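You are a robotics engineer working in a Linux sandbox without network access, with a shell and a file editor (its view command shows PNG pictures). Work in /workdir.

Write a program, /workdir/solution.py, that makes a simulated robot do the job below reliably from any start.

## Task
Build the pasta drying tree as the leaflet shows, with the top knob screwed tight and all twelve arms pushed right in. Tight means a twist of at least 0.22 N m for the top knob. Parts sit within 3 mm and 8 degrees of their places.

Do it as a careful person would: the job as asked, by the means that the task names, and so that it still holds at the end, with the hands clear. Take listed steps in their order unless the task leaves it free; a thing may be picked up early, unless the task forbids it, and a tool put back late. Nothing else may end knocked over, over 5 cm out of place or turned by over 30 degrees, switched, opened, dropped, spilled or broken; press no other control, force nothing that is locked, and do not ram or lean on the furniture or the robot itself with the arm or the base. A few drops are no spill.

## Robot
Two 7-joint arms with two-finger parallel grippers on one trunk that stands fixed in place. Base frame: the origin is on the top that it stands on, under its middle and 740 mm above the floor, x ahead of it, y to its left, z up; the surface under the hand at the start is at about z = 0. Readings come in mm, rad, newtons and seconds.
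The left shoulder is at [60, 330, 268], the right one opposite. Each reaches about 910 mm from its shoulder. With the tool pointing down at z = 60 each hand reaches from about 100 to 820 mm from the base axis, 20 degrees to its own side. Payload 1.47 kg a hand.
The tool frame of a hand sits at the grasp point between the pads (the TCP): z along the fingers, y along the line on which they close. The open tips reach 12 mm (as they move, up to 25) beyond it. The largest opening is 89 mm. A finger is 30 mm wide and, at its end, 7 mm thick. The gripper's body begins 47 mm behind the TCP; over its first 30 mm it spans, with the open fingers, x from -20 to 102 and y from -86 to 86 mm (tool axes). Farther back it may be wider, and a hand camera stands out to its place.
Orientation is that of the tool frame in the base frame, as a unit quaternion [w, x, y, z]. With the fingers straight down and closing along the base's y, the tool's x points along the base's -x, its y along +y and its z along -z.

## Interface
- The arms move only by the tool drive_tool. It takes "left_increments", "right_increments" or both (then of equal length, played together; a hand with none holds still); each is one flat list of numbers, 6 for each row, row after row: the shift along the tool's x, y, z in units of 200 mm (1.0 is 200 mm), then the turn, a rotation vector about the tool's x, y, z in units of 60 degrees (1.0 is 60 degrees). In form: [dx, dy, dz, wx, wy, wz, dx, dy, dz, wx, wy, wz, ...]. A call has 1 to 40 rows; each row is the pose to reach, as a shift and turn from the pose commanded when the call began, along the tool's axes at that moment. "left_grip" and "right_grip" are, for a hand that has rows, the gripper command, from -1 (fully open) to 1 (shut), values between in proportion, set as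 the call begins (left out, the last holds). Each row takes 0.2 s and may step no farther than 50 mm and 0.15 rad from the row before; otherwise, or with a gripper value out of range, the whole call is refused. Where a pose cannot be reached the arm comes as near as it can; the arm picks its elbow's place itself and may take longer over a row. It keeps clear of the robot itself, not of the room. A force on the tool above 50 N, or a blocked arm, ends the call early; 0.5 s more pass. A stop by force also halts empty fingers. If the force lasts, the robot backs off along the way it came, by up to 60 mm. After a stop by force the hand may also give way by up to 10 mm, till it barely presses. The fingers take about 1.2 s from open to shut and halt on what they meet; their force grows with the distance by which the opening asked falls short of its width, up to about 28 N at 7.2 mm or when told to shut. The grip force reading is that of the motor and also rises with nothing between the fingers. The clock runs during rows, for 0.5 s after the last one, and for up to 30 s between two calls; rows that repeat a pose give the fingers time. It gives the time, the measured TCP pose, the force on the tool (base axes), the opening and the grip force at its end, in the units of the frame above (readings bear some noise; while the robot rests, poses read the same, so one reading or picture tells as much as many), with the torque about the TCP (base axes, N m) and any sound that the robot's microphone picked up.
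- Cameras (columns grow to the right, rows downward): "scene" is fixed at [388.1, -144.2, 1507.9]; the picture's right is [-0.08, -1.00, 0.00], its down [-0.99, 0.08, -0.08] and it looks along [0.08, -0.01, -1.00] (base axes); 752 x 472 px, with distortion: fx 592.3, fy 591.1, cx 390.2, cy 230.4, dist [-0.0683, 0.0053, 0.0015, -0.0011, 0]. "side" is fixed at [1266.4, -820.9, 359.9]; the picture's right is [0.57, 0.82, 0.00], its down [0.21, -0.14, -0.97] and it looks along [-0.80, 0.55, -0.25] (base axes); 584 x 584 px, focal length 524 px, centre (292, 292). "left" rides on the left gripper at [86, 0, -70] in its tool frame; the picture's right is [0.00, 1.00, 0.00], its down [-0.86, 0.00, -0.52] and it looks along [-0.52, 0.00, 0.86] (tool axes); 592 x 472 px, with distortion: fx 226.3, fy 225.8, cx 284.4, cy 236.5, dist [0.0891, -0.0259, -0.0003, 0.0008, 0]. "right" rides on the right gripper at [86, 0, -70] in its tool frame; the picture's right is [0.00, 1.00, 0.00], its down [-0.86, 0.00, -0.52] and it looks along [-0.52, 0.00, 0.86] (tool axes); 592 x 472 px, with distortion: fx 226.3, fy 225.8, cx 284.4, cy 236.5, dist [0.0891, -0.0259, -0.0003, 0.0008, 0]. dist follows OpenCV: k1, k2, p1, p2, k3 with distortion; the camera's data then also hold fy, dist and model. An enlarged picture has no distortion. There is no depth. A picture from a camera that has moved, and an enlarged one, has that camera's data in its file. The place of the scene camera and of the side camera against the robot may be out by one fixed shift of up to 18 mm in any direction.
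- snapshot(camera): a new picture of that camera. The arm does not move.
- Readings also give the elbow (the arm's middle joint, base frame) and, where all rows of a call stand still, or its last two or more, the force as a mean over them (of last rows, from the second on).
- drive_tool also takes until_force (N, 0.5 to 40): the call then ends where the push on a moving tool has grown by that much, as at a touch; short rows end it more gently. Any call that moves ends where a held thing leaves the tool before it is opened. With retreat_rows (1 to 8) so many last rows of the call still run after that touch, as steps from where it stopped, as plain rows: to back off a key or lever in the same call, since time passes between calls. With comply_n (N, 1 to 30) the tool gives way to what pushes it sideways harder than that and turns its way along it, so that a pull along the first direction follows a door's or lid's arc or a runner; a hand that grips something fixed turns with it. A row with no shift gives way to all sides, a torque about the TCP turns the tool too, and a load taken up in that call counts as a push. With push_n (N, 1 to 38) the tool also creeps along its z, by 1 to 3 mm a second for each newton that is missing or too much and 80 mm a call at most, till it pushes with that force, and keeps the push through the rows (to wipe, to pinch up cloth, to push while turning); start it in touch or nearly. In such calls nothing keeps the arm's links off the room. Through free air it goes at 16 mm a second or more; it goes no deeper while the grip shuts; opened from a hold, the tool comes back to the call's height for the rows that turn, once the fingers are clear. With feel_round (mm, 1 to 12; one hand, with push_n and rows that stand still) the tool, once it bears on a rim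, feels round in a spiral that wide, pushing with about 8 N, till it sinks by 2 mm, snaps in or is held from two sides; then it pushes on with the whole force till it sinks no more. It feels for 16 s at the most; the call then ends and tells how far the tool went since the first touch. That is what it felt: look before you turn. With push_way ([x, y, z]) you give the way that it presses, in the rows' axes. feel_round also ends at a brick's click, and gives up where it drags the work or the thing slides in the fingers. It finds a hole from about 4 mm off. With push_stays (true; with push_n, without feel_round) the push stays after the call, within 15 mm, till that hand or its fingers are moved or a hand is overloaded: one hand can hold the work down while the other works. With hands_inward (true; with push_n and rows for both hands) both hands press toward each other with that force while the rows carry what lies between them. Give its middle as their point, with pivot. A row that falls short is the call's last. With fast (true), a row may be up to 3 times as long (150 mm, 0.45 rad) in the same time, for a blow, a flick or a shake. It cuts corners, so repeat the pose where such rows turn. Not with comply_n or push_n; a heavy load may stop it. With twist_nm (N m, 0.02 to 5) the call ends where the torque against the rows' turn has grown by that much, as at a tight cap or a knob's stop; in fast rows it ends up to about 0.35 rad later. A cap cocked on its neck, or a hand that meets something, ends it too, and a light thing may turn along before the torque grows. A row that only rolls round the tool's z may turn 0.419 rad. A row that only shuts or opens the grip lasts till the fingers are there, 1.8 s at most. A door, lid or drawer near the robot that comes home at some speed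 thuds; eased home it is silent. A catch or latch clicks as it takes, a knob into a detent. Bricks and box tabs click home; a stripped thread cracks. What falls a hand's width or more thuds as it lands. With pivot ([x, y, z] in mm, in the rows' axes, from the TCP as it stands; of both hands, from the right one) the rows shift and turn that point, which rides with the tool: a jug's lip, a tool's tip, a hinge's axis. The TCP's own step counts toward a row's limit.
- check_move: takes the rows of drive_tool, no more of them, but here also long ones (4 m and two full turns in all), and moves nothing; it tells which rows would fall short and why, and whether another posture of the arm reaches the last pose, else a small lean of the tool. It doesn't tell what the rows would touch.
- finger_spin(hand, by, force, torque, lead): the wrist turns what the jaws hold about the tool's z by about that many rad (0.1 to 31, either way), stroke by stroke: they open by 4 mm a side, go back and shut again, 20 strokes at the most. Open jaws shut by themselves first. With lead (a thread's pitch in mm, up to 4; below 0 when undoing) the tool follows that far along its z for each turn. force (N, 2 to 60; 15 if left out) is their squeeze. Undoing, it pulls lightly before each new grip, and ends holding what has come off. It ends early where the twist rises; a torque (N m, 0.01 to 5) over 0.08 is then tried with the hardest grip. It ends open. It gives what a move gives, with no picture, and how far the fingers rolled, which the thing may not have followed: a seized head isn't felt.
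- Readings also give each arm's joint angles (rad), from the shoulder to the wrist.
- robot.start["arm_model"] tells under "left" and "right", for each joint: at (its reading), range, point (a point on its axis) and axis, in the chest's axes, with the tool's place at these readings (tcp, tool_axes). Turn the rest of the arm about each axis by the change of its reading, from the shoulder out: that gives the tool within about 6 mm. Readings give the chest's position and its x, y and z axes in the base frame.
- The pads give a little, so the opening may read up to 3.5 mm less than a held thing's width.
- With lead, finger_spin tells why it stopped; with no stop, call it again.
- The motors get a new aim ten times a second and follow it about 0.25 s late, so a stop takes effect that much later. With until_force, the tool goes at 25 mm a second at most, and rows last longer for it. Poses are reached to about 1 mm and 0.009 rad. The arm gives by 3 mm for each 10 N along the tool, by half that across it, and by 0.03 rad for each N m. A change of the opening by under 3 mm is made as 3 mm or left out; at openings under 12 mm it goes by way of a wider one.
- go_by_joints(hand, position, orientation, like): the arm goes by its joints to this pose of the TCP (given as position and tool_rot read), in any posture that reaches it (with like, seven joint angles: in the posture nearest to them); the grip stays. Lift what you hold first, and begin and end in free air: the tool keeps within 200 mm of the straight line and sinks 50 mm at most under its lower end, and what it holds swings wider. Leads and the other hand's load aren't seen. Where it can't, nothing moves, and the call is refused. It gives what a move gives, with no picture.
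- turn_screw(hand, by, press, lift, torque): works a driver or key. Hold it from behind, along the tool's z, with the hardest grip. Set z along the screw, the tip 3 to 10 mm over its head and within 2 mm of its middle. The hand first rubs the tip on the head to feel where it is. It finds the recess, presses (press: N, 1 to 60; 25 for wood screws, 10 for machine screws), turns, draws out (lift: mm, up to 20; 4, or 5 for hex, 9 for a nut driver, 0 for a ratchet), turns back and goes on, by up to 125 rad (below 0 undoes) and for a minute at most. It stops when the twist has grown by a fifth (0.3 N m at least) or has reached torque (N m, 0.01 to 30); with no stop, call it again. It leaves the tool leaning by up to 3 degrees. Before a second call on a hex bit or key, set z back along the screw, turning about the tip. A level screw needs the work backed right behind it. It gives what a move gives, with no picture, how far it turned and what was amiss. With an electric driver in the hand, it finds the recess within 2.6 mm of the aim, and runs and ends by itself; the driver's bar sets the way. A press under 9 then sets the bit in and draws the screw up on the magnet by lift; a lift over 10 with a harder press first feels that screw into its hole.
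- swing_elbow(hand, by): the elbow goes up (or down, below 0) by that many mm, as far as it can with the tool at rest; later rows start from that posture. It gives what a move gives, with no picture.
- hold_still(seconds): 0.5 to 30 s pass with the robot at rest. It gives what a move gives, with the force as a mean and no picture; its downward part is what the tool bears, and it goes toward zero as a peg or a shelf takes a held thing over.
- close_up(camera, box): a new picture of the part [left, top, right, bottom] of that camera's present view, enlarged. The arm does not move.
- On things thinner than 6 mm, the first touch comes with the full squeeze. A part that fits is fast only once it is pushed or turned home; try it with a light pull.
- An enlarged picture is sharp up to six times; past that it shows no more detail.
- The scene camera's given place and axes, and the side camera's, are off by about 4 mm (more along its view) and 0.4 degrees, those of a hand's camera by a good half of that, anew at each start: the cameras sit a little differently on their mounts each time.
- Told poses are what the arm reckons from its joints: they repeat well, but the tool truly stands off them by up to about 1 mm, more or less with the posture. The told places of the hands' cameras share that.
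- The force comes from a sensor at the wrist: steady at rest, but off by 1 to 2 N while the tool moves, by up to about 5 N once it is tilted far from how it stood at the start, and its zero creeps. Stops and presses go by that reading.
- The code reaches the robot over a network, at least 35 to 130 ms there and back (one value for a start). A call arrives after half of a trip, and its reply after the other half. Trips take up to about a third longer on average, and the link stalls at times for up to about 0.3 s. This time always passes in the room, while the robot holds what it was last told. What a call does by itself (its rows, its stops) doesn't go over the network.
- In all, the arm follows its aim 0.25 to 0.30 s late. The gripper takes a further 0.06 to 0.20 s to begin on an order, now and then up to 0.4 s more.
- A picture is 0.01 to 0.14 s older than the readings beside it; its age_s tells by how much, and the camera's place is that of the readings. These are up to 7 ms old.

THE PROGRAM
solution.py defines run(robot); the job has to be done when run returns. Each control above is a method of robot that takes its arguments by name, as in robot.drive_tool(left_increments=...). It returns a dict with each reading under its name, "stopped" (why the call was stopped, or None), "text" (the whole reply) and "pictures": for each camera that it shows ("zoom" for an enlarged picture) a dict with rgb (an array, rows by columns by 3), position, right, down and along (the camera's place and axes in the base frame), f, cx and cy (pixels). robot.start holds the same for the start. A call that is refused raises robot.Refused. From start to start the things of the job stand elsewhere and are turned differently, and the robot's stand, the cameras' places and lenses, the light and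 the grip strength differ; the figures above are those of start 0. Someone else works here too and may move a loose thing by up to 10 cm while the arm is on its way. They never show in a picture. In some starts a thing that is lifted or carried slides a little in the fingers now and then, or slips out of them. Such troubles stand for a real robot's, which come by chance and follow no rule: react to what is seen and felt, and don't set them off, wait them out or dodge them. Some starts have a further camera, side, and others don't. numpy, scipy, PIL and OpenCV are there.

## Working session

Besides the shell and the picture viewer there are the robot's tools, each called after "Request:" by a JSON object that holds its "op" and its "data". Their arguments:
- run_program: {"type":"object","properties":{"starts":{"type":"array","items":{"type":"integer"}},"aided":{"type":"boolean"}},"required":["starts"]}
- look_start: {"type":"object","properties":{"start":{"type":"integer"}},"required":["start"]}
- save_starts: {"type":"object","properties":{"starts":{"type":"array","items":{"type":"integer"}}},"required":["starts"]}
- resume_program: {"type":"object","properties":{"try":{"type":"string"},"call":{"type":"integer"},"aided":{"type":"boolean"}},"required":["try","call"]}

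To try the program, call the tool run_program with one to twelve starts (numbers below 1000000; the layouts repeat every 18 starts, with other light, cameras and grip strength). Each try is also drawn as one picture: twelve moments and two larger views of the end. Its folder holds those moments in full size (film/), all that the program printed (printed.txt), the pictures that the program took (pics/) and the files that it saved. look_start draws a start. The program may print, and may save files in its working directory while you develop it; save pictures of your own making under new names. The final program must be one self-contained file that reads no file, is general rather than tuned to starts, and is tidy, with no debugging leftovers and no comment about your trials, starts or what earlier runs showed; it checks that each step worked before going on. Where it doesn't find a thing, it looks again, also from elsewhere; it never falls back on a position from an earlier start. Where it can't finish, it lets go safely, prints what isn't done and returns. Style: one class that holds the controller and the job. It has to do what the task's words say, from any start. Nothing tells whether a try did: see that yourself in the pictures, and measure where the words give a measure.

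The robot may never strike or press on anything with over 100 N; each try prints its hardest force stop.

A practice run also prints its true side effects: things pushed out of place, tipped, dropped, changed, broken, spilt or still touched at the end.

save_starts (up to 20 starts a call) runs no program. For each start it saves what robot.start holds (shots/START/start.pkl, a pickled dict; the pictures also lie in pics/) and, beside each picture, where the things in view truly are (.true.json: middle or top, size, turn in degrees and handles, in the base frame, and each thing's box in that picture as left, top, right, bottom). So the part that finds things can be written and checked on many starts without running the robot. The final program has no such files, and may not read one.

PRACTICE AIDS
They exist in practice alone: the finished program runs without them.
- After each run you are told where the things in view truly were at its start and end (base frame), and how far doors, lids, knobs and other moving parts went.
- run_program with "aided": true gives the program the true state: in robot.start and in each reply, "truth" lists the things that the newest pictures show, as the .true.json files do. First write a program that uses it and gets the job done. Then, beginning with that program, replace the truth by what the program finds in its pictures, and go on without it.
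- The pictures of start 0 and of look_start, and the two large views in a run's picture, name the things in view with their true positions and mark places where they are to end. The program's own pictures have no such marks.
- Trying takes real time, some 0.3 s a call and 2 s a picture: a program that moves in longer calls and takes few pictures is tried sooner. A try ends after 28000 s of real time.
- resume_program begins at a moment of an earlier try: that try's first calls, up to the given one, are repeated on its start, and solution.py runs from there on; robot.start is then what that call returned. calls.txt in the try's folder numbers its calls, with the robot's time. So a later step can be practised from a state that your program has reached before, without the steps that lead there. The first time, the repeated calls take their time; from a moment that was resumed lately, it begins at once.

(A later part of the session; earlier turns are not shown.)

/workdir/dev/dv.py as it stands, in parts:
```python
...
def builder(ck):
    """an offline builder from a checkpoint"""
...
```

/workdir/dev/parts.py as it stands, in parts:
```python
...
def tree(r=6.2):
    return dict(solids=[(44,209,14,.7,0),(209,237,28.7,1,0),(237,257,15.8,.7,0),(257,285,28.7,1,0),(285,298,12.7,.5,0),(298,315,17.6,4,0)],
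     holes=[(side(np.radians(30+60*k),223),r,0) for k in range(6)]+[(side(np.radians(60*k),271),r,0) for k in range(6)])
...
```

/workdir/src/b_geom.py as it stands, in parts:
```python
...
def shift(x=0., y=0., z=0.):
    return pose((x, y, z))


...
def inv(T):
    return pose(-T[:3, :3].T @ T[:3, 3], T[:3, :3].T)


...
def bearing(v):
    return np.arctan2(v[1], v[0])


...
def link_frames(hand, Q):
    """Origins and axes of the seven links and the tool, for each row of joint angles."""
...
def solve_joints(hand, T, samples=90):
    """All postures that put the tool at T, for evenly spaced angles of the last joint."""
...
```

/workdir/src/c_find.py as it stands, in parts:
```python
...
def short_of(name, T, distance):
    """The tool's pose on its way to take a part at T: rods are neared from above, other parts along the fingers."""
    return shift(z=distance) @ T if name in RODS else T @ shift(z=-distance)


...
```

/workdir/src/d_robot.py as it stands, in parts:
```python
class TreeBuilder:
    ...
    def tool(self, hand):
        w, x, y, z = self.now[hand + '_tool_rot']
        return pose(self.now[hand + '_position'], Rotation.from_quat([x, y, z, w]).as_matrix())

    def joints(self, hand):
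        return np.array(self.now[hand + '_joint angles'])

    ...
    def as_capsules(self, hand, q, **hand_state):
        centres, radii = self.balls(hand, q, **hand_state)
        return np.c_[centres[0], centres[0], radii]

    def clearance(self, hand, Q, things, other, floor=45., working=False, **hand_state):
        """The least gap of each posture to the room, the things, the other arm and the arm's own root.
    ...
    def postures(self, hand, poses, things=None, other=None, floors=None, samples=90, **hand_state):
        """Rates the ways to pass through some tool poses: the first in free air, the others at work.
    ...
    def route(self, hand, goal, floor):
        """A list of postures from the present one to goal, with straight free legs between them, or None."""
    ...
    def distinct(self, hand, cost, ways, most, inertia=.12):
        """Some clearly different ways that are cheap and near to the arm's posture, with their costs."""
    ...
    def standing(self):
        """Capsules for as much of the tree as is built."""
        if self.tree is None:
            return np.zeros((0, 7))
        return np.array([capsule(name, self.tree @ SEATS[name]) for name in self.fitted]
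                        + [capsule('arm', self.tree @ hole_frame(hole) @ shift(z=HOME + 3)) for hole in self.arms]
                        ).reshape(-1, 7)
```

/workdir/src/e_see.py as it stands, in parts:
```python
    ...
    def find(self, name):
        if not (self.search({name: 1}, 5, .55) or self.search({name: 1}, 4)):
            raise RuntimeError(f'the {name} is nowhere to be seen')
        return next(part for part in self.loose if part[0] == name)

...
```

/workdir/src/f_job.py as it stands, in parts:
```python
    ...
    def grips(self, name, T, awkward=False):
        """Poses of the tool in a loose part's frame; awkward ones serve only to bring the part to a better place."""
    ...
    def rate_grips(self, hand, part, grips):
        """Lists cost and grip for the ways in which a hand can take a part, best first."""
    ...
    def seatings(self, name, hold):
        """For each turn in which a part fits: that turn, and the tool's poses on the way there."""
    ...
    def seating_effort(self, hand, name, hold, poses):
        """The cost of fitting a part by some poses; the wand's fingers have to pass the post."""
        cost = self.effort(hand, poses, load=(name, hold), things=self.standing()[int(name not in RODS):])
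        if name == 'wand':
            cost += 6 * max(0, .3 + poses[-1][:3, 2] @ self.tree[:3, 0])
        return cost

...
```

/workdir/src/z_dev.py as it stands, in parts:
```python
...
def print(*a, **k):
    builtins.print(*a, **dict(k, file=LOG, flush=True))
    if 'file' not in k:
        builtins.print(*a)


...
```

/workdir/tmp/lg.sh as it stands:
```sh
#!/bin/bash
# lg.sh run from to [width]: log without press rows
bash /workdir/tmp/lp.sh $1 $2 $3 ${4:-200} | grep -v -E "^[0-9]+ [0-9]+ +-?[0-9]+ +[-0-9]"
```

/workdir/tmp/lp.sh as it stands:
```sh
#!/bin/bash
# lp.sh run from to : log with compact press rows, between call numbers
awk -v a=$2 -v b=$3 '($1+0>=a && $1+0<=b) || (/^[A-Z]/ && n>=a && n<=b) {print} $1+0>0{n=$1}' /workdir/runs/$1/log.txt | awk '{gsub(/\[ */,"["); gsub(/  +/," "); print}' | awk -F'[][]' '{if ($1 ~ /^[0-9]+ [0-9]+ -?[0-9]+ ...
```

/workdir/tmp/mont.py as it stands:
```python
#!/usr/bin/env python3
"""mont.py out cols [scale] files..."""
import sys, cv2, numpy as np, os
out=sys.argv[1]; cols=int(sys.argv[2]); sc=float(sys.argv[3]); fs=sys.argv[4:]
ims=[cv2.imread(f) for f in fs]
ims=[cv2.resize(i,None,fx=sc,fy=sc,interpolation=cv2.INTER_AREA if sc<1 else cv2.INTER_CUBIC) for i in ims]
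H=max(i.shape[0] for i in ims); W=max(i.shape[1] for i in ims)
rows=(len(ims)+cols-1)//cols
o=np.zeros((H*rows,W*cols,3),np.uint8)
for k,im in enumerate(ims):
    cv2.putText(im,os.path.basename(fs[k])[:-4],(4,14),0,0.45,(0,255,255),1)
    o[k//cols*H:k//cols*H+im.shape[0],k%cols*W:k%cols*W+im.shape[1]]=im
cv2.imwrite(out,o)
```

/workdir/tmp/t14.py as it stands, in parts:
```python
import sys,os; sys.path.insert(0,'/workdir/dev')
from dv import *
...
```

```bash
cd /workdir; cat > tmp/t17.py <<'EOF'
import sys,os; sys.path.insert(0,'/workdir/dev')
from dv import *
b,G=builder('/workdir/runs/027_start54/ck0245.pkl')
print(b.tree[:3,3],b.joints('left'),b.joints('right'),b.tool('left')[:3,3],b.tool('right')[:3,3])
part=b.find('knob'); print(part[1][:3,3])
for aw in (False,True):
  for h in G.HANDS:
    R=b.rate_grips(h,part,b.grips('knob',part[1],aw))
    print(aw,h,len(R),[(round(float(c),1),round(np.degrees(G.bearing(g[:3,0]))),round(np.degrees(np.arccos(min(1,-g[2,2]))))) for c,g in R[:6]])
name='knob'
hold=G.inv(b.grips(name,G.shift(z=22))[0])
for h in G.HANDS:
    print(h,[round(float(b.seating_effort(h,name,hold,poses)),1) for _,poses in b.seatings(name,hold)])
h='left'
for _,poses in list(b.seatings(name,hold))[::3]:
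    Q=G.solve_joints(h,poses[0]); print(len(Q),Q[:,3].max() if len(Q) else None, G.link_frames(h,Q)[0][:,3,2].max() if len(Q) else None)
h='right'; g=b.rate_grips(h,part,b.grips('knob',part[1]))[0][1]; T=part[1]
cost,ways=b.distinct(h,*b.postures(h,[G.short_of(name,T@g,70),T@g],width=51),3); print(cost,ways[:,0])
other=b.as_capsules('left',b.joints('left'))
for w in ways:
    t=time.time(); print(b.clearance(h,[b.joints(h),w[0]],b.standing(),other,45), b.route(h,w[0],45), time.time()-t)
EOF
python3 tmp/t17.py
```

```text
[ 405.86 -214.42    0.  ] [-0.02 -0.13 -0.28  1.42 -0.04  1.85  1.78] [-0.6  -0.52  0.68  2.    0.31  1.56 -0.3 ] [436.  466.3 487.8] [ 406.  -213.7  364.6]
[  62.1  -171.12    0.  ]
False left 9 [(2.5, -30, 0), (2.8, 30, 0), (3.4, 0, 0), (3.6, 60, 0), (3.7, -150, 0), (4.2, 150, 0)]
False right 9 [(10.4, 0, 0), (10.5, -30, 0), (10.8, 30, 0), (11.3, -150, 0), (11.5, -60, 0), (11.6, 180, 0)]
True left 18 [(2.5, -30, 0), (2.8, 30, 0), (3.4, 0, 0), (3.6, 60, 0), (3.7, -150, 0), (3.7, 0, 25)]
True right 20 [(4.7, -150, 25), (5.3, -150, 45), (5.7, -120, 25), (5.8, -30, 25), (6.1, 0, 25), (6.2, -120, 45)]
left [inf, inf, inf, inf, inf, inf, inf, inf, inf, inf, inf, inf]
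right [0.6, 0.5, 0.3, 0.3, 0.4, 0.5, 0.6, 0.8, 3.5, 2.1, 1.1, 0.8]
0 None None
0 None None
0 None None
0 None None
[9.32] [[ 2.59 -0.54 -0.74  2.81  2.65 -0.81 -0.86]]
[37.95 10.35] None 2.1940104961395264
```

```bash
cd /workdir; bash tmp/lg.sh 027_start55 0 260 200 | grep -E "==|glance|found|loose|fetch|Could|measure" | cut -c1-200; bash tmp/lp.sh 027_start55 370 700 150 | head -150
```

```text
0 0 == look for the parts cpu 1 real 0
9 7 glance [280. -100. 0.] left 0.52
16 16 found [('foot', 0.95), ('wand', 0.82), ('arm', 0.93), ('arm', 0.9), ('arm', 0.95), ('arm', 0.87), ('arm', 0.86), ('arm', 0.76), ('arm', 0.74), ('spacer', 1.0), ('knob', 1.0)]
16 16 glance [250. -630. 0.] right 0.41
21 26 found [('cherry', 0.77), ('walnut', 0.97), ('arm', 0.91), ('arm', 0.9), ('arm', 0.98), ('arm', 0.9), ('arm', 0.91), ('arm', 0.86)]
21 26 glance [340. 330. 0.] left 1.57
28 40 found [('arm', 0.9), ('arm', 0.96), ('arm', 1.0), ('arm', 0.97), ('arm', 0.89), ('spacer', 0.93), ('knob', 0.89)]
28 40 glance [-110. 10. 0.] left 2.37
36 57 found [('knob', 1.0)]
36 57 glance [320. 830. 0.] left 1.37
43 68 found []
43 68 glance [-100. 480. 0.] left 1.05
50 77 found [('knob', 0.82)]
50 77 glance [-130. -110. 0.] right 2.67
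57 88 found []
57 88 loose [('arm', [211.0, 50.0, 6.0], 0.91), ('arm', [287.0, -510.0, 22.0], 0.97), ('arm', [300.0, 70.0, 6.0], 0.93), ('arm', [326.0, -551.0, 6.0], 0.91), ('arm', [337.0, 54.0, 6.0], 0.95), ('arm',
57 88 == stand the foot cpu 37 real 224
57 88 fetch foot [('left', 4.0), ('right', 4.3)]
65 109 measure foot [228.24 -217.06 22. ] [152.08 0. ] [0.9] False True
75 125 measure foot [280.34 -160. 22. ] [152.05 0. ] [0.88] False True
75 125 == fit the post cpu 42 real 271
75 125 glance [340. -900. 0.] right 1.89
82 133 found [('walnut', 0.94)]
82 133 glance [-140. -810. 0.] right 2.13
89 144 found []
89 144 glance [0. 10. 0.] right 1.54
96 157 found [('arm', 0.84), ('arm', 0.95), ('knob', 1.0)]
96 157 glance [120. -420. 0.] right 1.3
104 172 found [('cherry', 0.76), ('walnut', 0.85), ('wand', 0.77), ('arm', 0.83), ('arm', 0.89), ('arm', 0.98), ('arm', 0.9), ('arm', 0.91), ('arm', 0.88)]
104 172 glance [90. 940. 0.] left 2.22
115 194 found []
115 194 glance [0. 10. 0.] right 0.49
121 203 found [('arm', 0.87), ('arm', 0.88), ('arm', 0.8), ('spacer', 0.78), ('knob', 1.0)]
121 203 glance [440. 350. 0.] left 0.31
126 213 found []
126 213 glance [470. -160. 0.] right 0.26
131 222 found [('post', 0.9), ('cherry', 0.86), ('wand', 0.86), ('arm', 0.8), ('arm', 0.76), ('spacer', 0.91), ('knob', 0.94)]
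131 222 fetch post [('left', 4.4), ('right', 3.6)]
138 239 measure post [413.63 -302.41 30.2 ] [86.18 0. ] [0.94, 0.58, 0.69, 0.49] (0.95, 29.5, 0.2) True
157 267 == fit the wand cpu 79 real 477
157 267 fetch wand [('left', 6.4), ('right', 5.2)]
166 279 measure wand [358.74 -316.81 20.5 ] [86.25 0. ] [0.98, 0.66, 0.84, 0.5] (0.92, 23.7, 0.4) True
190 317 == fit the cherry cpu 81 real 545
190 317 fetch cherry [('right', 10.7)]
197 328 measure cherry [122.33 -449.33 14. ] [-2.47 0. ] [0.96] False True
215 362 == fit the spacer cpu 81 real 603
215 362 fetch spacer [('left', 2.3), ('right', 4.9)]
221 370 measure spacer [316.61 -45.83 10. ] [-0.13 0. ] [0.91] False True
238 400 == fit the walnut cpu 82 real 655
238 400 fetch walnut [('right', 2.4)]
242 405 measure walnut [210.03 -657.75 14. ] [-11.22 0. ] [0.88] False True
258 434 == fit the knob cpu 83 real 704
258 434 fetch knob []
258 434 fetch knob [('left', 4.5), ('right', 2.5)]
Could not push in 12 arms: an arm did not go into its hole
Could not push in 10 arms: the right hand did not get hold of the arm
Could not push in 10 arms: the hands found no way to the tree
Could not push in 10 arms: the hands found no way to the tree
Could not push in 10 arms: the hands found no way to the tree
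Could not push in 10 arms: the hands found no way to the tree
Could not push in 10 arms: the hands found no way to the tree
Could not push in 10 arms: the hands found no way to the tree
370 651 == push in 12 arms cpu 85 real 1082
370 651 ease [50. 50. 50. 50. 50. 50. 3.2 2.1 1.5 1.4 1.3 3.7 3.3 5.8 50. ]
370 651 pair 5 -56 1.46
370 651 fetch_arm left left [205.03 45.14 22. ] [12.7, 13.4, 13.2, 2.3, 3.6]
376 659 measure arm [211.12 50.29 6. ] [72.07 0. ] [0.48, 0.73] (0.78, 5.8, 0.8) True
376 659 fetch_arm left left [473.76 -27.98 22. ] [12.6, 12.9, 13.6, 3.9]
383 670 measure arm [477.14 -22.53 6. ] [86.24 0. ] [0.5, 0.84] (0.91, 6.0, 1.8) True
383 670 fetch_arm left left [299.59 70.46 6. ] [13.0, 13.2, 14.1, 13.9, 13.7]
387 675 measure arm [300.35 65.06 22. ] [90.22 0. ] [0.95, 0.51] (0.94, 22.2, 0.4) True
387 675 fetch_arm left left [300.35 65.06 22. ] [1.8]
393 684 measure arm [300.33 65.35 22. ] [90.22 0. ] [0.91, 0.55] (0.94, 21.4, 0.6) True
396 691 take left arm [0.63 -0.17 -0.79] 12.0
398 693 fetch_arm right right [395.94 -548.86 22. ] [3.5, 1.8, 1.7, 1.9, 2.3]
403 700 measure arm [392.44 -551.78 22. ] [92.15 0. ] [0.9, 0.57] (0.93, 21.2, 0.9) True
406 707 take right arm [1.22 -1.28 -0.8 ] 12.0
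408 710 face 5 0.0 2.29
418 726 hold left arm 0.81 0.82 [0.38 -0.03 1.08 0.03 -0.29 0. ] tip [0.07 -0.06 1.48] 
418 726 locate left [-0.44 -0.21 0.05] [-0.17 -0.11 -4.4 ] [0.65 0.82]
419 726 hold right arm 0.9 0.96 [-0.13 0.15 1.93 0.95 0.14 -0. ] tip [0.01 -0.87 1.74] 
419 726 locate right [1.03 0.2 -0.17] [-0.07 -0.16 15.22] [0.95 0.9 ]
422 730 8  0. -0.4 33.1 -0.1 -0.3 32.8 | 0. 0. 0. 0. 0. 0.
423 731 8  -0.7 0.5 31.2 0.1 -0.4 30.4 | 0.3 0.1 0.4 0.2 0. -0.3
424 732 8  0.3 -0.6 29.8 0.4 -0.4 28.3 | 0.1 0.4 0. -0.1 0.7 0.2
425 733 8  0.7 0.2 27. -0.3 -0.1 26.5 | 0.5 0.2 1.2 0.2 0.5 0.1
426 734 8  0.1 -0.1 26.6 -0.2 0. 26.1 | 0.7 1.4 4.9 -0.2 -0.8 3.5
427 735 8  0.3 -1. 27.4 -0.7 -0.4 25.5 | 0.9 1.6 7.4 -1. -0.9 6.7
428 736 8  0.6 -1.4 27.4 -0.8 -0.2 25.4 | 1. 1.4 9.9 -2.4 -0.2 9.4
428 736 -3  0.6 -1.4 27.4 -0.8 -0.2 25.4 | 1. 1.4 9.9 -2.4 -0.2 9.4
429 738 -3  -1.4 1.7 27.7 0.5 0.3 25.5 | -0. -0.2 1.5 -0.5 0.6 1.5
430 739 -3  -0.6 0.1 30.1 0.5 -0.2 27.  | 0. 0.4 0. 0. -0.1 -1.2
431 740 -3  -0.9 0.1 31.5 0.9 0.8 28.4 | 0.1 0.4 -0. 0.1 0. 0. 
432 741 -3  0.5 0.7 33.5 0.3 0.4 29.5 | -0. 0.1 -0.1 0.2 0. -0.1
433 742 -3  0.6 0. 35. -0.4 0.5 30.9 | -0. 0.2 0.2 0.3 0.1 -0.1
434 743 -3  -0.1 -0.4 36.7 0.2 -0.5 32.7 | -0.2 0.5 -0.1 0.2 0.1 -0.1
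435 744 -3  -0.7 0.1 38.2 -0.8 -0.9 34.4 | 0.1 0.5 -0.3 0.2 -0.1 -0.1
436 745 -3  0. -0.9 39.6 0.2 0.7 36.1 | 0.2 0.5 -0.1 0.2 0.1 -0.1
437 746 -3  0.2 0.2 41. -0.3 -0.9 37.5 | 0.1 0.3 0. 0.1 0.1 -0.2
439 749 8  0.3 0.3 33.6 0. 0.3 32.9 | 0. 0. 0. 0. 0. 0.
440 750 8  -0.2 0.1 31.5 0.1 0. 30.7 | -0.2 0.3 -0. 0. 0. 0. 
441 751 8  0.4 -0.6 29.5 0.4 -0.1 29.6 | 0.1 0.1 0.4 -0.3 0.3 1. 
442 752 8  0.4 -0.6 28.8 -0.6 0.1 29.8 | 0.9 0.7 5.2 -1.1 -0.7 5.4
443 753 8  0.1 -0.7 28.4 -0.9 0.2 29.9 | 1. 0.6 8.6 -1.8 0. 9.1
443 753 -3  0.1 -0.7 28.4 -0.9 0.2 29.9 | 1. 0.6 8.6 -1.8 0. 9.1
444 754 -3  -0.8 0.7 29.7 0.7 0.7 29.3 | -0.3 -0.1 0.4 -0.4 -0.1 0.8
445 755 -3  0. 1. 31. 0.9 -0.1 31.1 | -0.2 0.2 -0.2 0.1 0.1 -0.2
446 756 -3  -1. -0.1 32.1 0.3 -0.5 32.6 | -0.2 0.2 -0.2 0. 0. -0.1
447 757 -3  0.1 0.3 33.7 -0.4 0.5 33.9 | -0.2 0.3 -0.3 0.3 0. -0.1
448 758 -3  0.9 -0. 35. -0.3 0.1 36.2 | -0. 0.1 -0.4 0.3 0.1 -0.1
449 759 -3  0.8 -0.3 36.5 0.3 0.5 37.1 | 0.1 0. -0.2 0.2 -0.3 -0.4
450 760 -3  -0.9 0.2 38.6 0.2 -1. 38.6 | 0. 0.2 -0.4 0.1 0.2 -0.2
451 761 -3  0.2 -0.3 40.3 -0.1 0.1 40.8 | 0.1 0.1 -0.3 0. 0.1 -0.1
452 762 -3  0.3 -0.6 41. -0.5 -0.2 42.2 | 0.1 -0.1 -0.5 0.2 0.1 0.1
453 763 -3  -0.5 0.8 42.9 1. 0.2 43.6 | 0.1 0.1 -0.5 0.2 0.1 -0.1
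455 766 8  -0.6 -0.6 32.9 -0.7 -0.6 33.2 | 0. 0. 0. 0. 0. 0.
456 767 8  0.6 -0.1 30.7 -0.7 0.6 31.1 | -0.3 -0.1 0.2 0. 0.1 0. 
457 768 8  0.1 -0.1 28.9 -0.1 -0. 29.8 | 0.3 0.2 3.1 -0.5 0.4 2.5
458 769 8  1.2 -0.6 29.1 -0.6 0.2 29.2 | 0.5 0.8 7.1 -1.3 -1. 5.9
459 770 8  0.8 -0.9 29.1 -0.5 0.1 29.2 | 1.2 0.4 8.3 -1.3 0.1 7.5
459 770 -3  0.8 -0.9 29.1 -0.5 0.1 29.2 | 1.2 0.4 8.3 -1.3 0.1 7.5
460 771 -3  -0.6 0.2 29.6 0.7 -0.2 28.9 | -0.2 -0.1 0.4 0.1 0.1 0.4
461 772 -3  -0.5 0.2 32. 0.7 0.8 30.8 | -0.3 -0.1 0.1 0.1 0.1 0.2
462 773 -3  -0.7 0.1 33.5 0. -0.6 32.8 | -0.3 -0.1 0.1 -0.2 0. -0.1
463 774 -3  -0.5 0.4 35.4 0.7 -0.7 34.4 | -0.3 0.2 -0.3 -0.1 0.1 -0.1
464 775 -3  0.2 0.7 36.7 0.3 -0.7 35.6 | -0.3 -0.3 -0.1 0.1 0.2 -0.1
465 776 -3  -0. 0.2 38.3 -0.9 0.8 37.1 | -0.5 -0.2 0.1 0.1 0. -0.2
466 778 -3  -0. -0.2 40. -0.9 0.7 39.3 | -0.4 0. -0. 0. 0.1 -0.1
467 779 -3  0.2 0.4 41.5 0.3 -0.4 40.8 | -0.3 -0.1 -0.1 0.1 0.3 -0.2
468 780 -3  -0.6 -1.1 43. 0. -0.2 42.3 | -0.2 -0.2 -0. 0.1 0.2 -0.2
470 782 8  1. 0.9 33.6 1.1 0.5 33.  | 0. 0. 0. 0. 0. 0.
471 783 8  0.3 0.7 31.1 -1. -0.4 31.  | 0.2 0.2 0. -0.1 0.2 -0.2
472 784 8  0.9 -0.5 29.3 0.2 -0.6 29.4 | 0.8 -0.1 1.9 -0.1 0.2 1.8
473 785 8  0.6 -0.4 29.5 -0.1 -0.2 29.1 | 1.3 0.8 6.9 -0.6 -0.9 7.1
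474 786 8  0.5 -0.5 29.2 -0.2 0. 29.4 | 1.3 0.6 9.5 -1.4 -1.2 8.8
474 786 -3  0.5 -0.5 29.2 -0.2 0. 29.4 | 1.3 0.6 9.5 -1.4 -1.2 8.8
475 788 -3  -1.5 1.3 30.1 0.4 0.4 28.8 | -0.1 0.1 -0.2 -0. 0.1 0.3
476 788 -3  0.1 -0. 31.4 0.5 0.4 30.9 | -0.4 -0.1 -0.1 -0.2 0.1 -0.1
477 790 -3  0.1 -0.7 33.4 -1. 0.7 32.6 | -0.1 0. -0. 0. 0.2 -0.1
478 791 -3  0.4 0.1 34.6 0.7 0.1 33.8 | -0.1 0. -0. 0.1 0.2 0. 
479 792 -3  -0.4 0.3 36.3 0.5 0. 36.1 | -0.1 0. -0. -0.1 0.2 0.1
480 793 -3  0.2 0.5 37.6 0.1 -0.3 37.4 | -0.3 0. -0.1 0. 0.2 -0.1
481 794 -3  -0.4 -0.5 39.3 -0. -0.1 39.5 | -0.2 0. -0.2 0.1 0.1 0. 
482 795 -3  0.4 -0.1 40.4 0.3 0.5 40.7 | 0.1 0.1 -0.2 0.1 0.1 -0.2
483 796 -3  -0.1 -0.2 42.2 -0.4 0.3 42.2 | 0. 0.2 -0.1 0.2 0.1 -0.1
485 798 8  -0.1 0.4 33.8 0.1 -0.9 32.8 | 0. 0. 0. 0. 0. 0.
486 800 8  0.7 0.2 30.9 -0.6 0.1 30.9 | 0.1 -0.1 -0. 0. -0.2 -0.1
487 801 8  -0.7 -0.1 29.3 0.2 -0.9 29.2 | 0.4 -0.2 1.6 -0.2 0.1 1.6
488 802 8  0.5 -0. 28.7 -0.7 -0.8 29.4 | 0.5 1.3 7.1 -1.5 -1.6 6.2
489 803 8  1. -0.4 28.8 -0.7 -0.2 29.  | 0.9 1. 8.6 -1.7 -2.1 7.7
489 803 -3  1. -0.4 28.8 -0.7 -0.2 29.  | 0.9 1. 8.6 -1.7 -2.1 7.7
490 804 -3  -1.8 0.8 29.8 1. 0.9 28.8 | -0. -0.1 -0.1 0. -0.2 0. 
491 805 -3  0.2 0.3 31.7 0.7 0.6 30.6 | -0. 0. -0.4 -0.1 0. -0.1
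492 806 -3  0.2 -0.2 33.1 -0.1 -0. 32.5 | 0.1 -0.1 -0.5 -0.1 -0.2 -0.2
493 807 -3  0.1 -0.2 34.4 0.4 -0. 33.4 | 0.1 -0.2 -0.5 -0.1 -0.4 -0.1
494 808 -3  -0.8 0.4 35.8 -0.6 -0.9 35.5 | -0. 0. -0.4 -0.1 -0.2 -0.2
495 809 -3  0. -0.1 37.2 -0.4 0.4 36.9 | -0. 0.1 -0.1 -0.1 -0.1 -0.2
496 810 -3  -0.3 -0.1 38.3 0.5 0. 38.9 | 0.1 -0.1 -0.5 -0.1 -0.2 -0.3
497 811 -3  0.4 0.4 40.1 0.1 0.1 40.2 | 0.1 0. -0.6 0.1 -0.4 -0.3
498 812 -3  -0.1 -0.1 41.6 -0.2 0.1 41.1 | 0.1 -0.1 -0.2 0. -0.2 -0.3
499 813 -3  0.6 -0.4 43.1 -0.3 0.4 43.2 | 0.1 0. -0.2 0. 0.1 -0.1
505 821 hold left arm 0.58 0.62 [0.26 0.08 -0.09 0.08 -0.6 0. ] tip [-0.39 -0.01 0.74] 
507 826 ! drive_tool stopped in row 11 (left hand): the force on the tool changed by as much as was asked
512 832 hold right arm 0.72 0.74 [0.34 0.36 -0.28 0.09 -0.42 0. ] tip [-0.11 0.26 0.3 ] 
514 836 ! drive_tool stopped in row 11 (right hand): the force on the tool changed by as much as was asked
Could not push in 12 arms: an arm did not go into its hole
516 840 == push in 12 arms cpu 88 real 1359
516 840 pair 5 -51 1.43
516 840 fetch_arm left left [300.33 65.35 22. ] [0.6]
519 842 measure arm [299.8 64.69 22. ] [90.19 0. ] [0.89, 0.54] (0.91, 21.5, 0.9) True
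522 849 take left arm [0.42 0.01 -1.15] 11.5
524 852 fetch_arm right right [433.18 -547.37 22. ] [2.0, 2.5, 2.8, 1.7, 2.2]
527 855 measure arm [429.45 -550.28 22. ] [91.99 0. ] [0.85, 0.59] (0.88, 21.2, -0.7) True
530 862 take right arm [-0.03 -0.15 -1.4 ] 11.5
532 864 face 5 0.0 1.99
546 881 hold left arm 0.88 0.89 [0.3 0.03 0.87 0.11 -0.65 0. ] tip [-0.41 -0.09 1.78] 
546 881 locate left [-0.24 0.34 -0.18] [0.17 0.12 10.41] [0.99 0.88]
547 881 hold right arm 0.93 0.96 [-0.42 0.12 1.2 0.61 0.21 -0. ] tip [-0.2 -0.53 0.91] 
547 881 locate right [1.11 -0.17 -0.14] [0.16 0.02 9.95] [0.94 0.93]
550 886 8  -0.5 0.2 33.7 0.1 -0.1 32.9 | 0. 0. 0. 0. 0. 0.
551 887 8  -0.2 -0. 31.2 0.3 0.8 30.9 | 0.3 0.4 0.1 -0. 0.2 0.3
552 888 8  0.2 0.5 28.6 0.7 -0.2 28.7 | -0.1 -0.1 0.2 0.2 0. -0.1
553 889 8  0. 0.2 27.3 -1. 0.1 27.  | 0.3 0.2 0.2 0.7 0.8 0.8
554 890 8  -0. -0.4 25.2 -0.3 0.2 26.2 | 0.2 0.9 2.9 0.4 2. 3.9
555 891 8  0.7 -0. 23.2 0.2 -1.4 24.  | 0.4 0.9 2.9 0.1 -0.4 3. 
556 892 8  0.6 -0.3 22.6 -0.1 -1.1 24.5 | 0.2 1.7 8.7 -0.2 -1. 8.2
556 892 -3  0.6 -0.3 22.6 -0.1 -1.1 24.5 | 0.2 1.7 8.7 -0.2 -1. 8.2
557 893 -3  -0.5 -0.2 23.5 0.7 -0.8 23.3 | 1.2 -0.2 -2.6 0.8 -1.5 -2.8
557 893 30  -0.5 -0.2 23.5 0.7 -0.8 23.3 | 1.2 -0.2 -2.6 0.8 -1.5 -2.8
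558 894 30  -0.1 -0. 23.4 0.3 -0.3 23.8 | 0.6 1.3 3.2 0.4 -3.4 2.8
559 895 30  0.2 -0.4 23. -0.2 0.3 24.2 | 0.1 0.9 7.7 -0. -2.4 7.3
560 896 30  0. -0.5 22.4 0.3 0.5 24.8 | -0.4 1.9 13.1 -0. -2.2 12.2
561 898 30  0.8 -0.6 22.3 0.1 0.5 24.7 | -0.6 2.3 17.8 -0.1 -2. 17.1
562 899 30  0.6 -0.5 21.7 0.8 1.1 23.5 | 0.5 2.1 19.5 1.1 -2.2 19.1
563 900 30  0.9 -0.4 19.8 0.5 0.7 21.8 | 0.9 2.7 21.2 1.2 -1.1 20.3
564 901 30  0.8 -0.5 18.7 0.3 0.9 19.2 | 1.4 2.5 20.7 1.6 -1.3 19.8
565 902 30  0.7 -0.7 17.4 0.3 0.9 18.  | 1.2 1.4 20.4 1.5 0.7 20.2
566 903 30  -0.4 -1.3 15.2 0.4 1.2 16.  | 1. 0.3 20.1 1.5 0.7 20. 
567 904 30  -0.8 -1.7 13.2 -0.1 1. 14.1 | 0.5 0.7 21.2 1.3 1.3 21. 
568 905 30  -0.5 -1.7 13.2 0.2 1. 14.  | -0.3 1.1 26.7 0.4 1.6 25.9
569 906 30  -0.1 -1.4 12.5 -0.1 0.6 13.  | -1. 0.7 28.1 -0.1 1.8 28.3
570 907 30  -0.5 -1.2 11.5 -0.2 0.3 11.9 | -0.4 0.5 28.3 0.1 1.6 28.2
570 907 0  -0.5 -1.2 11.5 -0.2 0.3 11.9 | -0.4 0.5 28.3 0.1 1.6 28.2
571 908 0  -0.8 -0.7 11.9 0.2 0.5 11.5 | 0.4 -2.1 17.7 0.8 3.2 18.9
572 909 0  -0.4 0.3 12.2 -0. 0.4 11.1 | 1.1 -4.1 9.9 1.5 3.8 11.9
573 910 0  -1.1 1.5 11.9 -0. 0.5 11.4 | 1.9 -4.4 2.7 1.9 4.8 4.8
574 912 0  -1.1 3.1 11.9 -0.7 -1. 11.7 | 0.5 -3.8 0.3 0.7 3. 1.3
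575 913 0  -0.6 4.2 11.6 -1. -2. 11.9 | -0.8 -0.4 -0.3 -0.6 3.1 0. 
582 918 locate left [-0.82 0.31 -0.18] [0.09 0.15 0. ] [0.86]
582 918 inspect left [12.61 -2.03 0.56] [0.9 0.88 0.83 0.6 ]
582 918 locate right [0.13 -0.29 -0.25] [0.12 -0.32 0. ] [0.9]
582 918 inspect right [13.72 1.37 0.69] [0.83 0.92 0.9 0.9 ]
```

```bash
cd /workdir; bash tmp/lg.sh 027_start59 256 860 170 | grep -E "locate|inspect|pressed|Could|pair|hold|take" | cut -c1-150; bash tmp/lp.sh 027_start59 668 735 150
```

```text
256 460 pair 3 -79 0.87
270 484 take left arm [0.28 -0.07 -1.23] 12.0
283 503 take right arm [1.54 -0.58 -3.39] 12.0
296 522 hold left arm 0.87 0.89 [0.22 -0.01 1.26 -0.01 -0.51 -0. ] tip [-0.33 -0. 1.97] 
296 522 locate left [-1.03 1.5 -0.01] [-0.1 -0.17 -3.51] [0.65 0.87]
297 522 hold right arm 0.81 0.85 [1.12 0.07 0.91 0.77 -1.01 -0. ] tip [-0.01 -0.79 2.3 ] 
297 522 locate right [1.21 -0. -0.09] [0.17 -0.19 -12.85] [0.95 0.8 ]
388 620 hold left arm 0.86 0.8 [0.75 0.05 -1.2 -0.48 0.38 0. ] tip [1.16 0.56 -1.73] 
398 637 hold right arm 0.8 0.82 [0.11 0.27 -0.81 -0.05 -0.34 0. ] tip [-0.28 0.32 -0.33] 
Could not push in 12 arms: an arm did not go into its hole
402 644 pair 5 -27 0.88
409 653 take left arm [1.8 0.13 -2.77] 11.6
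417 665 take right arm [0.74 0.47 -1.3 ] 11.6
428 681 hold left arm 0.88 0.92 [0.64 0.14 1.15 0.26 -0.86 -0. ] tip [-0.32 -0.14 2.33] 
428 681 locate left [-0.83 -0.43 -0.1 ] [0.1 0.06 -0.65] [0.94 0.88]
429 681 hold right arm 0.82 0.82 [1.4 -0.05 -0.2 0.37 -1.5 -0. ] tip [-0.24 -0.45 1.87] 
429 681 locate right [1.21 0.82 -0.15] [0.17 0.15 -1.41] [0.92 0.82]
468 720 locate left [-0.64 -0.51 -0.36] [-0.2 0.49 -0. ] [0.87]
468 720 inspect left [15.36 -1.21 -0.1 ] [0.82 0.83 0.92 0.86]
468 720 locate right [1.35 0.39 -0.14] [-0.2 -0.15 0. ] [0.87]
468 720 inspect right [13.91 1.17 -0.41] [0.92 0.88 0.53 0.96]
488 743 pressed [10.93 12.42] 23.35 [39.92 40.41]
502 755 locate left [-1.32 -0.42 -0.4 ] [-0.14 0.49 0. ] [0.89]
502 755 inspect left [13.31 -0.3 0.06] [0.91 0.84 0.89 0.9 ]
502 755 locate right [0.74 0.4 -0.16] [-0.19 -0.17 0. ] [0.87]
502 755 inspect right [13.45 0.4 -0.06] [0.89 0.88 0.73 1. ]
503 756 pair 3 -88 0.99
518 777 take left arm [0.17 0.61 -1.52] 12.0
529 794 take right arm [1.38 0.13 -0.93] 11.6
542 815 hold left arm 0.95 0.96 [0.18 0.07 1.15 0.55 -0.23 -0. ] tip [-0.07 -0.53 1.48] 
542 815 locate left [-0.07 -0.05 -0.3 ] [-0.19 -0.18 0.09] [0.89 0.84 0. 0.95]
543 815 hold right arm 0.89 0.92 [0.23 -0.14 0.89 -0.37 -0.16 0. ] tip [0.06 0.26 1.12] 
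543 815 locate right [0.76 -0.81 -0.07] [0.14 -0.1 -0.33] [0.91 0. 0.95 0.89]
576 847 locate left [-0.27 0.22 -0.21] [0.04 0.22 -0.41] [0.83 0.82 0.42]
576 847 inspect left [13.03 -0.73 0.3 ] [0.84 0.88 0.85 0.95]
576 847 locate right [0.32 -0.48 -0.27] [-0.46 0.02 -0.7 ] [0.86 0.65 0.99]
576 847 inspect right [14.07 0.1 0.02] [0.9 0.81 0.79 0.76]
591 864 pressed [11.17 11.73] 22.9 [39.52 40.21]
604 875 locate left [-0.3 0.85 -0.4 ] [0.1 0.34 0.54] [0.85 0.8 0.52]
604 875 inspect left [13.25 -0.41 -0.57] [0.91 0.86 0.82 0.95]
604 875 locate right [0.84 -0.24 -0.35] [-0.4 -0.13 0.37] [0.9 0.54 0.99]
604 875 inspect right [14.37 -0.15 0.16] [0.89 0.86 0.85 0.81]
611 884 locate left [-0.34 0.26 0.04] [-0.43 0.51 -0.32] [0.84 0.65 0. 0.98 0.88]
612 884 locate right [0.49 0.86 0.15] [0.13 -0.4 -0.13] [0.89 0. 0.77 0.92 0.86]
622 903 locate left [-0.13 0.87 -0.3 ] [-0.22 0.34 -4.42] [0.91 0.19 0. 0.86 0.57]
623 903 locate right [0.91 1.11 0.01] [0.04 -0.16 -3.99] [0.91 0. 0.2 0.93 0.96]
624 905 pair 7 -23 1.02
641 929 take left arm [1.42 0.27 -2.07] 12.0
652 946 take right arm [1.52 -0.03 -0.39] 11.6
667 968 hold left arm 0.92 0.93 [1.1 -0.06 -0.47 -0.09 -1.12 0. ] tip [-0.13 0.05 1.06] 
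667 968 locate left [-0.86 -1.81 -0.37] [0.19 1.72 0.01] [0.81 0.91 0. 0. 0.91 0.92]
668 968 hold right arm 0.9 0.95 [1.14 0.24 0.67 0.2 -0.85 -0. ] tip [0.23 0.03 1.83] 
668 968 locate right [-0.47 0.63 -0.18] [-0.05 0.13 0.36] [0.96 0. 0.34 0.94 0.05 0.9 ]
708 1007 locate left [0.26 -0.66 -0.38] [-0.29 0.2 -1.26] [0.83 0.28 0.26 0.91 0.84]
708 1007 inspect left [26.96 0.77 0.59] [0.77 0.82 0.71 0.96]
708 1007 locate right [0.05 1.16 -0.07] [-0.19 -0.1 -1.3 ] [0.88 0.33 0.37 1. 0.86]
708 1007 inspect right [13.47 1.46 1.1 ] [0.9 0.83 0.73 0.48]
730 1031 pressed [15.99 6.86] 22.85 [42.06 40.84]
745 1045 locate left [0.39 -1.09 -0.59] [-0.56 -0.03 -0.79] [0.9 0.32 0.31 0.96 0.91]
745 1045 inspect left [26.81 0.89 -0.25] [0.82 0.8 0.73 0.91]
745 1045 locate right [0.29 1.16 -0.15] [0. 0.06 -0.92] [0.85 0.19 0.24 1. 0.87]
745 1045 inspect right [12.49 -0.61 0.25] [0.93 0.81 0.85 0.96]
765 1067 pressed [15.41 8.04] 23.45 [39.4 39.72]
779 1079 locate left [0.04 -1.04 -0.52] [-0.59 -0.05 -0.25] [0.86 0.24 0.41 0.96 0.87]
779 1079 inspect left [28.11 3.01 -0.21] [0.8 0.81 0.67 1. ]
779 1079 locate right [-0.13 1.49 -0.43] [0.12 0.1 -0.33] [0.9 0.3 0.31 1. 0.91]
779 1079 inspect right [14.29 1.59 0.36] [0.91 0.82 0.66 0.92]
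Could not push in 8 arms: two arms are not right in
780 1081 pair 7 -25 0.95
789 1087 locate left [-0.13 -1.4 -0.61] [-0.57 -0.11 0.01] [0.87 0.35 0.42 0.96 0.87]
789 1087 inspect left [13.48 0.05 -0.14] [0.93 0.75 0.78 0.95]
789 1087 locate right [-0.06 1. -0.52] [0.16 0.08 -0.05] [0.89 0.28 0.29 1. 0.8 ]
789 1087 inspect right [13.84 1.26 0.25] [0.77 0.86 0.77 0.54]
806 1106 pressed [12.07 11.23] 23.29 [39.94 39.09]
820 1119 locate left [0.2 -1.04 -0.57] [-0.54 -0.2 -0.04] [0.84 0.32 0.27 1. 0.86]
820 1119 inspect left [27.95 1.38 -0.36] [0.8 0.76 0.74 0.95]
820 1119 locate right [0.04 1.54 -0.58] [0.26 0.16 -0.05] [0.89 0.35 0.23 1. 0.78]
820 1119 inspect right [12.41 -0.71 0.33] [0.88 0.83 0.77 0.96]
843 1144 pressed [15.63 7.56] 23.19 [39.28 39.9 ]
857 1156 locate left [0.13 -1.33 -0.62] [-0.55 -0.07 -0.05] [0.86 0.25 0.33 0.96 0.87]
857 1156 inspect left [28.09 0.99 -0.22] [0.77 0.79 0.73 0.91]
857 1156 locate right [0.2 0.69 -0.35] [0.33 0.19 -0.24] [0.87 0.3 0.26 1. 0.72]
857 1156 inspect right [12.06 -0.47 0.29] [0.79 0.82 0.73 0.96]
Could not push in 8 arms: two arms are not right in
858 1158 pair 7 -25 0.94
668 968 hold right arm 0.9 0.95 [1.14 0.24 0.67 0.2 -0.85 -0. ] tip [0.23 0.03 1.83] 
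668 968 locate right [-0.47 0.63 -0.18] [-0.05 0.13 0.36] [0.96 0. 0.34 0.94 0.05 0.9 ]
671 972 8  0.2 0.6 33.8 -0.5 -0.6 33.6 | 0. 0. 0. 0. 0. 0.
672 973 8  -0.1 0.4 31.3 0.6 0.1 31.7 | 0.1 -0.2 -0.2 -0. 0. 0.2
673 974 8  0.8 0.4 29. -0.4 0.2 29.3 | 0.1 0.2 0.1 0.1 0. 0.2
674 975 8  -0.4 -0. 26.6 0.1 0.4 27.5 | 0.3 0.2 -0. -0.3 0.6 1. 
675 976 8  0. -0.2 25.1 0.1 0.9 26.4 | -0.5 0.1 2.3 -0.6 2.1 2.6
676 977 8  0.6 0.3 23. -0.4 -0.5 24.3 | -0.4 0.2 3.3 -0.6 1. 2.7
677 978 8  0.8 0.2 22.9 -1. -0.5 24.4 | -0.2 0.9 7. -0.9 -0.1 6.3
678 979 8  0.6 0.2 23.3 -0.5 -0.5 23.9 | -0.6 1.6 9. -0.5 -1.2 8.3
678 979 -3  0.6 0.2 23.3 -0.5 -0.5 23.9 | -0.6 1.6 9. -0.5 -1.2 8.3
679 980 -3  -0.7 0. 23.4 1. -0.7 23.9 | 0.1 -0.1 1. -1.5 0.5 1.1
680 981 -3  -1. 0.1 23.7 1.3 -0.7 23.7 | 0.5 0.4 -3.5 -0.4 -0.9 -3.6
680 981 30  -1. 0.1 23.7 1.3 -0.7 23.7 | 0.5 0.4 -3.5 -0.4 -0.9 -3.6
681 982 30  -0.8 0. 23.9 0.7 -0.3 23.3 | 0.3 -0.1 -3.5 0.5 -1. -3.6
682 983 30  0. -0.3 24.1 -0.1 -0.3 23.3 | -0.3 0.6 0.1 0.2 -2.7 -0.1
683 984 30  0.7 -0. 23.5 -0.2 0.2 23.8 | -1.2 0.5 4.8 -0.9 -1.7 4.3
684 985 30  1.5 -0.1 23.4 -0.9 0.4 23.7 | -0.3 0.7 9. -0.2 -1.5 8.5
685 986 30  1.8 -0.2 23.3 -1. 0.4 23.9 | -0.6 1.5 12.8 -0.8 -2.3 12.1
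686 987 30  1.4 -0.2 23.3 -0.9 0.5 23.8 | -0.6 1.7 16.9 -1. -2.3 15.9
687 988 30  1.4 -0.5 22.8 0.1 0.7 23.4 | -1. 1.9 19.5 -0.6 -2.3 18.6
688 989 30  1.1 -1.1 22. 0.1 0.8 23.2 | -0.4 1.7 21.3 -0.4 -1.4 20.9
689 990 30  0.3 -1.5 20.4 -0.1 1.3 20.1 | -0.1 0.7 20.5 -0.6 0. 21.8
690 991 30  0.1 -1.4 18.2 -0.3 1.6 19.1 | 0.4 0. 20.6 -0.6 1. 21.5
691 992 30  -0.7 -1.3 16.9 0.3 0.7 18.8 | -0. -1. 22.5 -0.4 1.9 23.5
692 993 30  -0. -1.4 15.6 0.4 -0.6 16.3 | -0.7 -0.8 23. -0.5 0.6 23.1
693 994 30  0.4 -0.9 13.7 -0.2 -0.4 13.8 | -0.2 -0.6 23.4 -0.6 -1. 22.8
694 995 30  1.2 -0.1 12.9 -0.4 -0.9 14.4 | -0.7 0.2 27.2 -0.4 -1.3 26.3
695 996 30  0.5 0.1 11.8 0.3 0.3 12.8 | -0.1 0.5 28.1 -0.5 0.9 27.1
696 997 30  0.1 0.2 11.3 0.5 0.7 11.6 | 0.7 0.3 28.8 -0.2 0.7 28.5
696 997 0  0.1 0.2 11.3 0.5 0.7 11.6 | 0.7 0.3 28.8 -0.2 0.7 28.5
697 998 0  -0.5 0.2 11.4 1.1 0.8 11.5 | 1. -1. 21. 0. 2.5 21.4
698 999 0  -1.1 0.4 11.8 1. 1. 11.1 | 2.2 -2.5 12.4 0.8 3.3 13.8
699 1000 0  -1.4 0.9 11.7 1.4 0.6 11.1 | 2.4 -3. 6.2 1.3 5.2 8. 
700 1001 0  -1.5 1.3 11.7 0.3 -0.9 11.1 | 2.4 -2.1 1.5 2.1 2.8 1.6
701 1002 0  -1.7 1.8 11.4 -0. -1.4 11.4 | 2.6 -2.9 -0.2 2.4 2.2 -0.4
708 1007 locate left [0.26 -0.66 -0.38] [-0.29 0.2 -1.26] [0.83 0.28 0.26 0.91 0.84]
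708 1007 inspect left [26.96 0.77 0.59] [0.77 0.82 0.71 0.96]
708 1007 locate right [0.05 1.16 -0.07] [-0.19 -0.1 -1.3 ] [0.88 0.33 0.37 1. 0.86]
708 1007 inspect right [13.47 1.46 1.1 ] [0.9 0.83 0.73 0.48]
711 1012 4  -0.9 1. 3.9 1.1 -0.4 4.3 | 0. 0. 0. 0. 0. 0.
712 1013 4  -0.2 0.1 1.8 0.8 -0.5 1.9 | -0.3 -0.2 0. 0.1 -0.2 0.3
713 1014 4  1.1 -0.5 -0.4 -0.4 -0.9 0.1 | 0. -0.2 0.1 -0.6 -0.1 0.3
714 1015 4  -1. -0.2 -2.4 -0.8 -0.5 -1.7 | 0.3 -0.1 0.2 -0.2 0. 0.6
715 1016 4  0. 0.8 -4.3 -0.2 1.1 -3.6 | 0.2 -0.1 0.3 -0.5 0. 1. 
716 1017 4  1.2 -0.5 -6.3 0.9 -0.4 -5.  | -0. -0.3 0.2 -0.2 -0.2 0.5
717 1018 4  0.5 0.4 -8.2 0.6 -0.6 -6.7 | -0. -0.6 0.5 -0.3 0.8 2.4
718 1019 40  -1. -0.1 18. -0.8 1.5 6.1 | -0.4 -0.3 0.1 0.1 -0.5 1.3
719 1020 40  0.4 0.1 18.1 -0.8 -0. 6.4 | -0.1 -0.3 0.1 -0.2 -0.3 1.5
720 1021 40  -0. -0.9 16.7 -1.1 -0.2 7.2 | 0.2 0. 2.2 -0.1 -1. 2.9
721 1022 40  -0. -2.2 16.7 1.1 0.5 7.1 | 0.2 0. 6.1 -0.2 -0.6 7.1
722 1023 40  0.6 -2.1 15.8 0.5 -0.7 7.6 | -0.1 0.2 10.3 -0.5 -1. 10.4
723 1024 40  0.7 -1.6 16. -0.4 0.8 7.2 | -0.4 -0.2 13.5 -0.3 -0.4 14.2
724 1025 40  1.3 -2.2 15.5 -0.2 -0.1 7.6 | -0.1 -0.2 19.1 -0.5 -0.8 17.9
725 1026 40  0.4 -1.5 15.7 -0.7 1.2 7.2 | -0.4 -0.9 22.2 -0.4 0.1 22.3
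726 1027 40  2.2 -2.6 15.2 -0.6 0.4 7.5 | -0.3 -0.8 26.6 -0.6 -0.5 25.6
727 1028 40  1.7 -1.9 15.6 -0.2 0.3 7.1 | -0.2 -1.2 30. -0.5 -0.4 30.2
728 1029 40  0.3 -2. 15.6 -0.6 -0.7 7.  | -0.4 -0.7 35.7 -0.7 -0.7 34.8
729 1030 40  0. -2.1 16. -0.5 -0.2 6.9 | -0.2 -1.5 37.7 -0.9 -0.9 37. 
730 1031 40  0.7 -1.3 16. -0.7 -0.1 6.9 | -0.5 -1.1 42.1 -0.9 -0.8 40.8
730 1031 pressed [15.99 6.86] 22.85 [42.06 40.84]
730 1031 0  0.7 -1.3 16. -0.7 -0.1 6.9 | -0.5 -1.1 42.1 -0.9 -0.8 40.8
731 1032 0  -0.2 0.5 15.6 0.6 0.5 7.2 | -0.1 -1.4 34.2 -0.9 -0.8 35.1
732 1033 0  -1.4 3. 15.8 0. -0.3 7.4 | -0.1 -1.8 26. -1.2 0.5 28.9
733 1034 0  -1.5 4.1 15.3 0.8 0.4 8.  | -0.1 -1.5 21.7 -0.8 -0.2 23.1
734 1035 0  -1.1 3.7 15. 0.5 -0.6 8.5 | 0.1 -0.5 14.7 -0.4 0.3 15.5
735 1036 0  -1.6 2.3 15.1 1. -1. 8.5 | 0.1 -0.8 8.2 -0.6 0.2 8.9
```

```bash
cd /workdir; ls runs/027_start59/fit0708* runs/027_start59/fit0789*; python3 tmp/mont.py tmp/r.png 3 0.8 runs/027_start59/fit0708*
```

```text
runs/027_start59/fit0708_0.jpg
runs/027_start59/fit0708_1.jpg
runs/027_start59/fit0708_2.jpg
runs/027_start59/fit0708_3.jpg
runs/027_start59/fit0708_4.jpg
runs/027_start59/fit0708_5.jpg
runs/027_start59/fit0789_0.jpg
runs/027_start59/fit0789_1.jpg
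runs/027_start59/fit0789_2.jpg
runs/027_start59/fit0789_3.jpg
runs/027_start59/fit0789_8.jpg
runs/027_start59/fit0789_9.jpg
```

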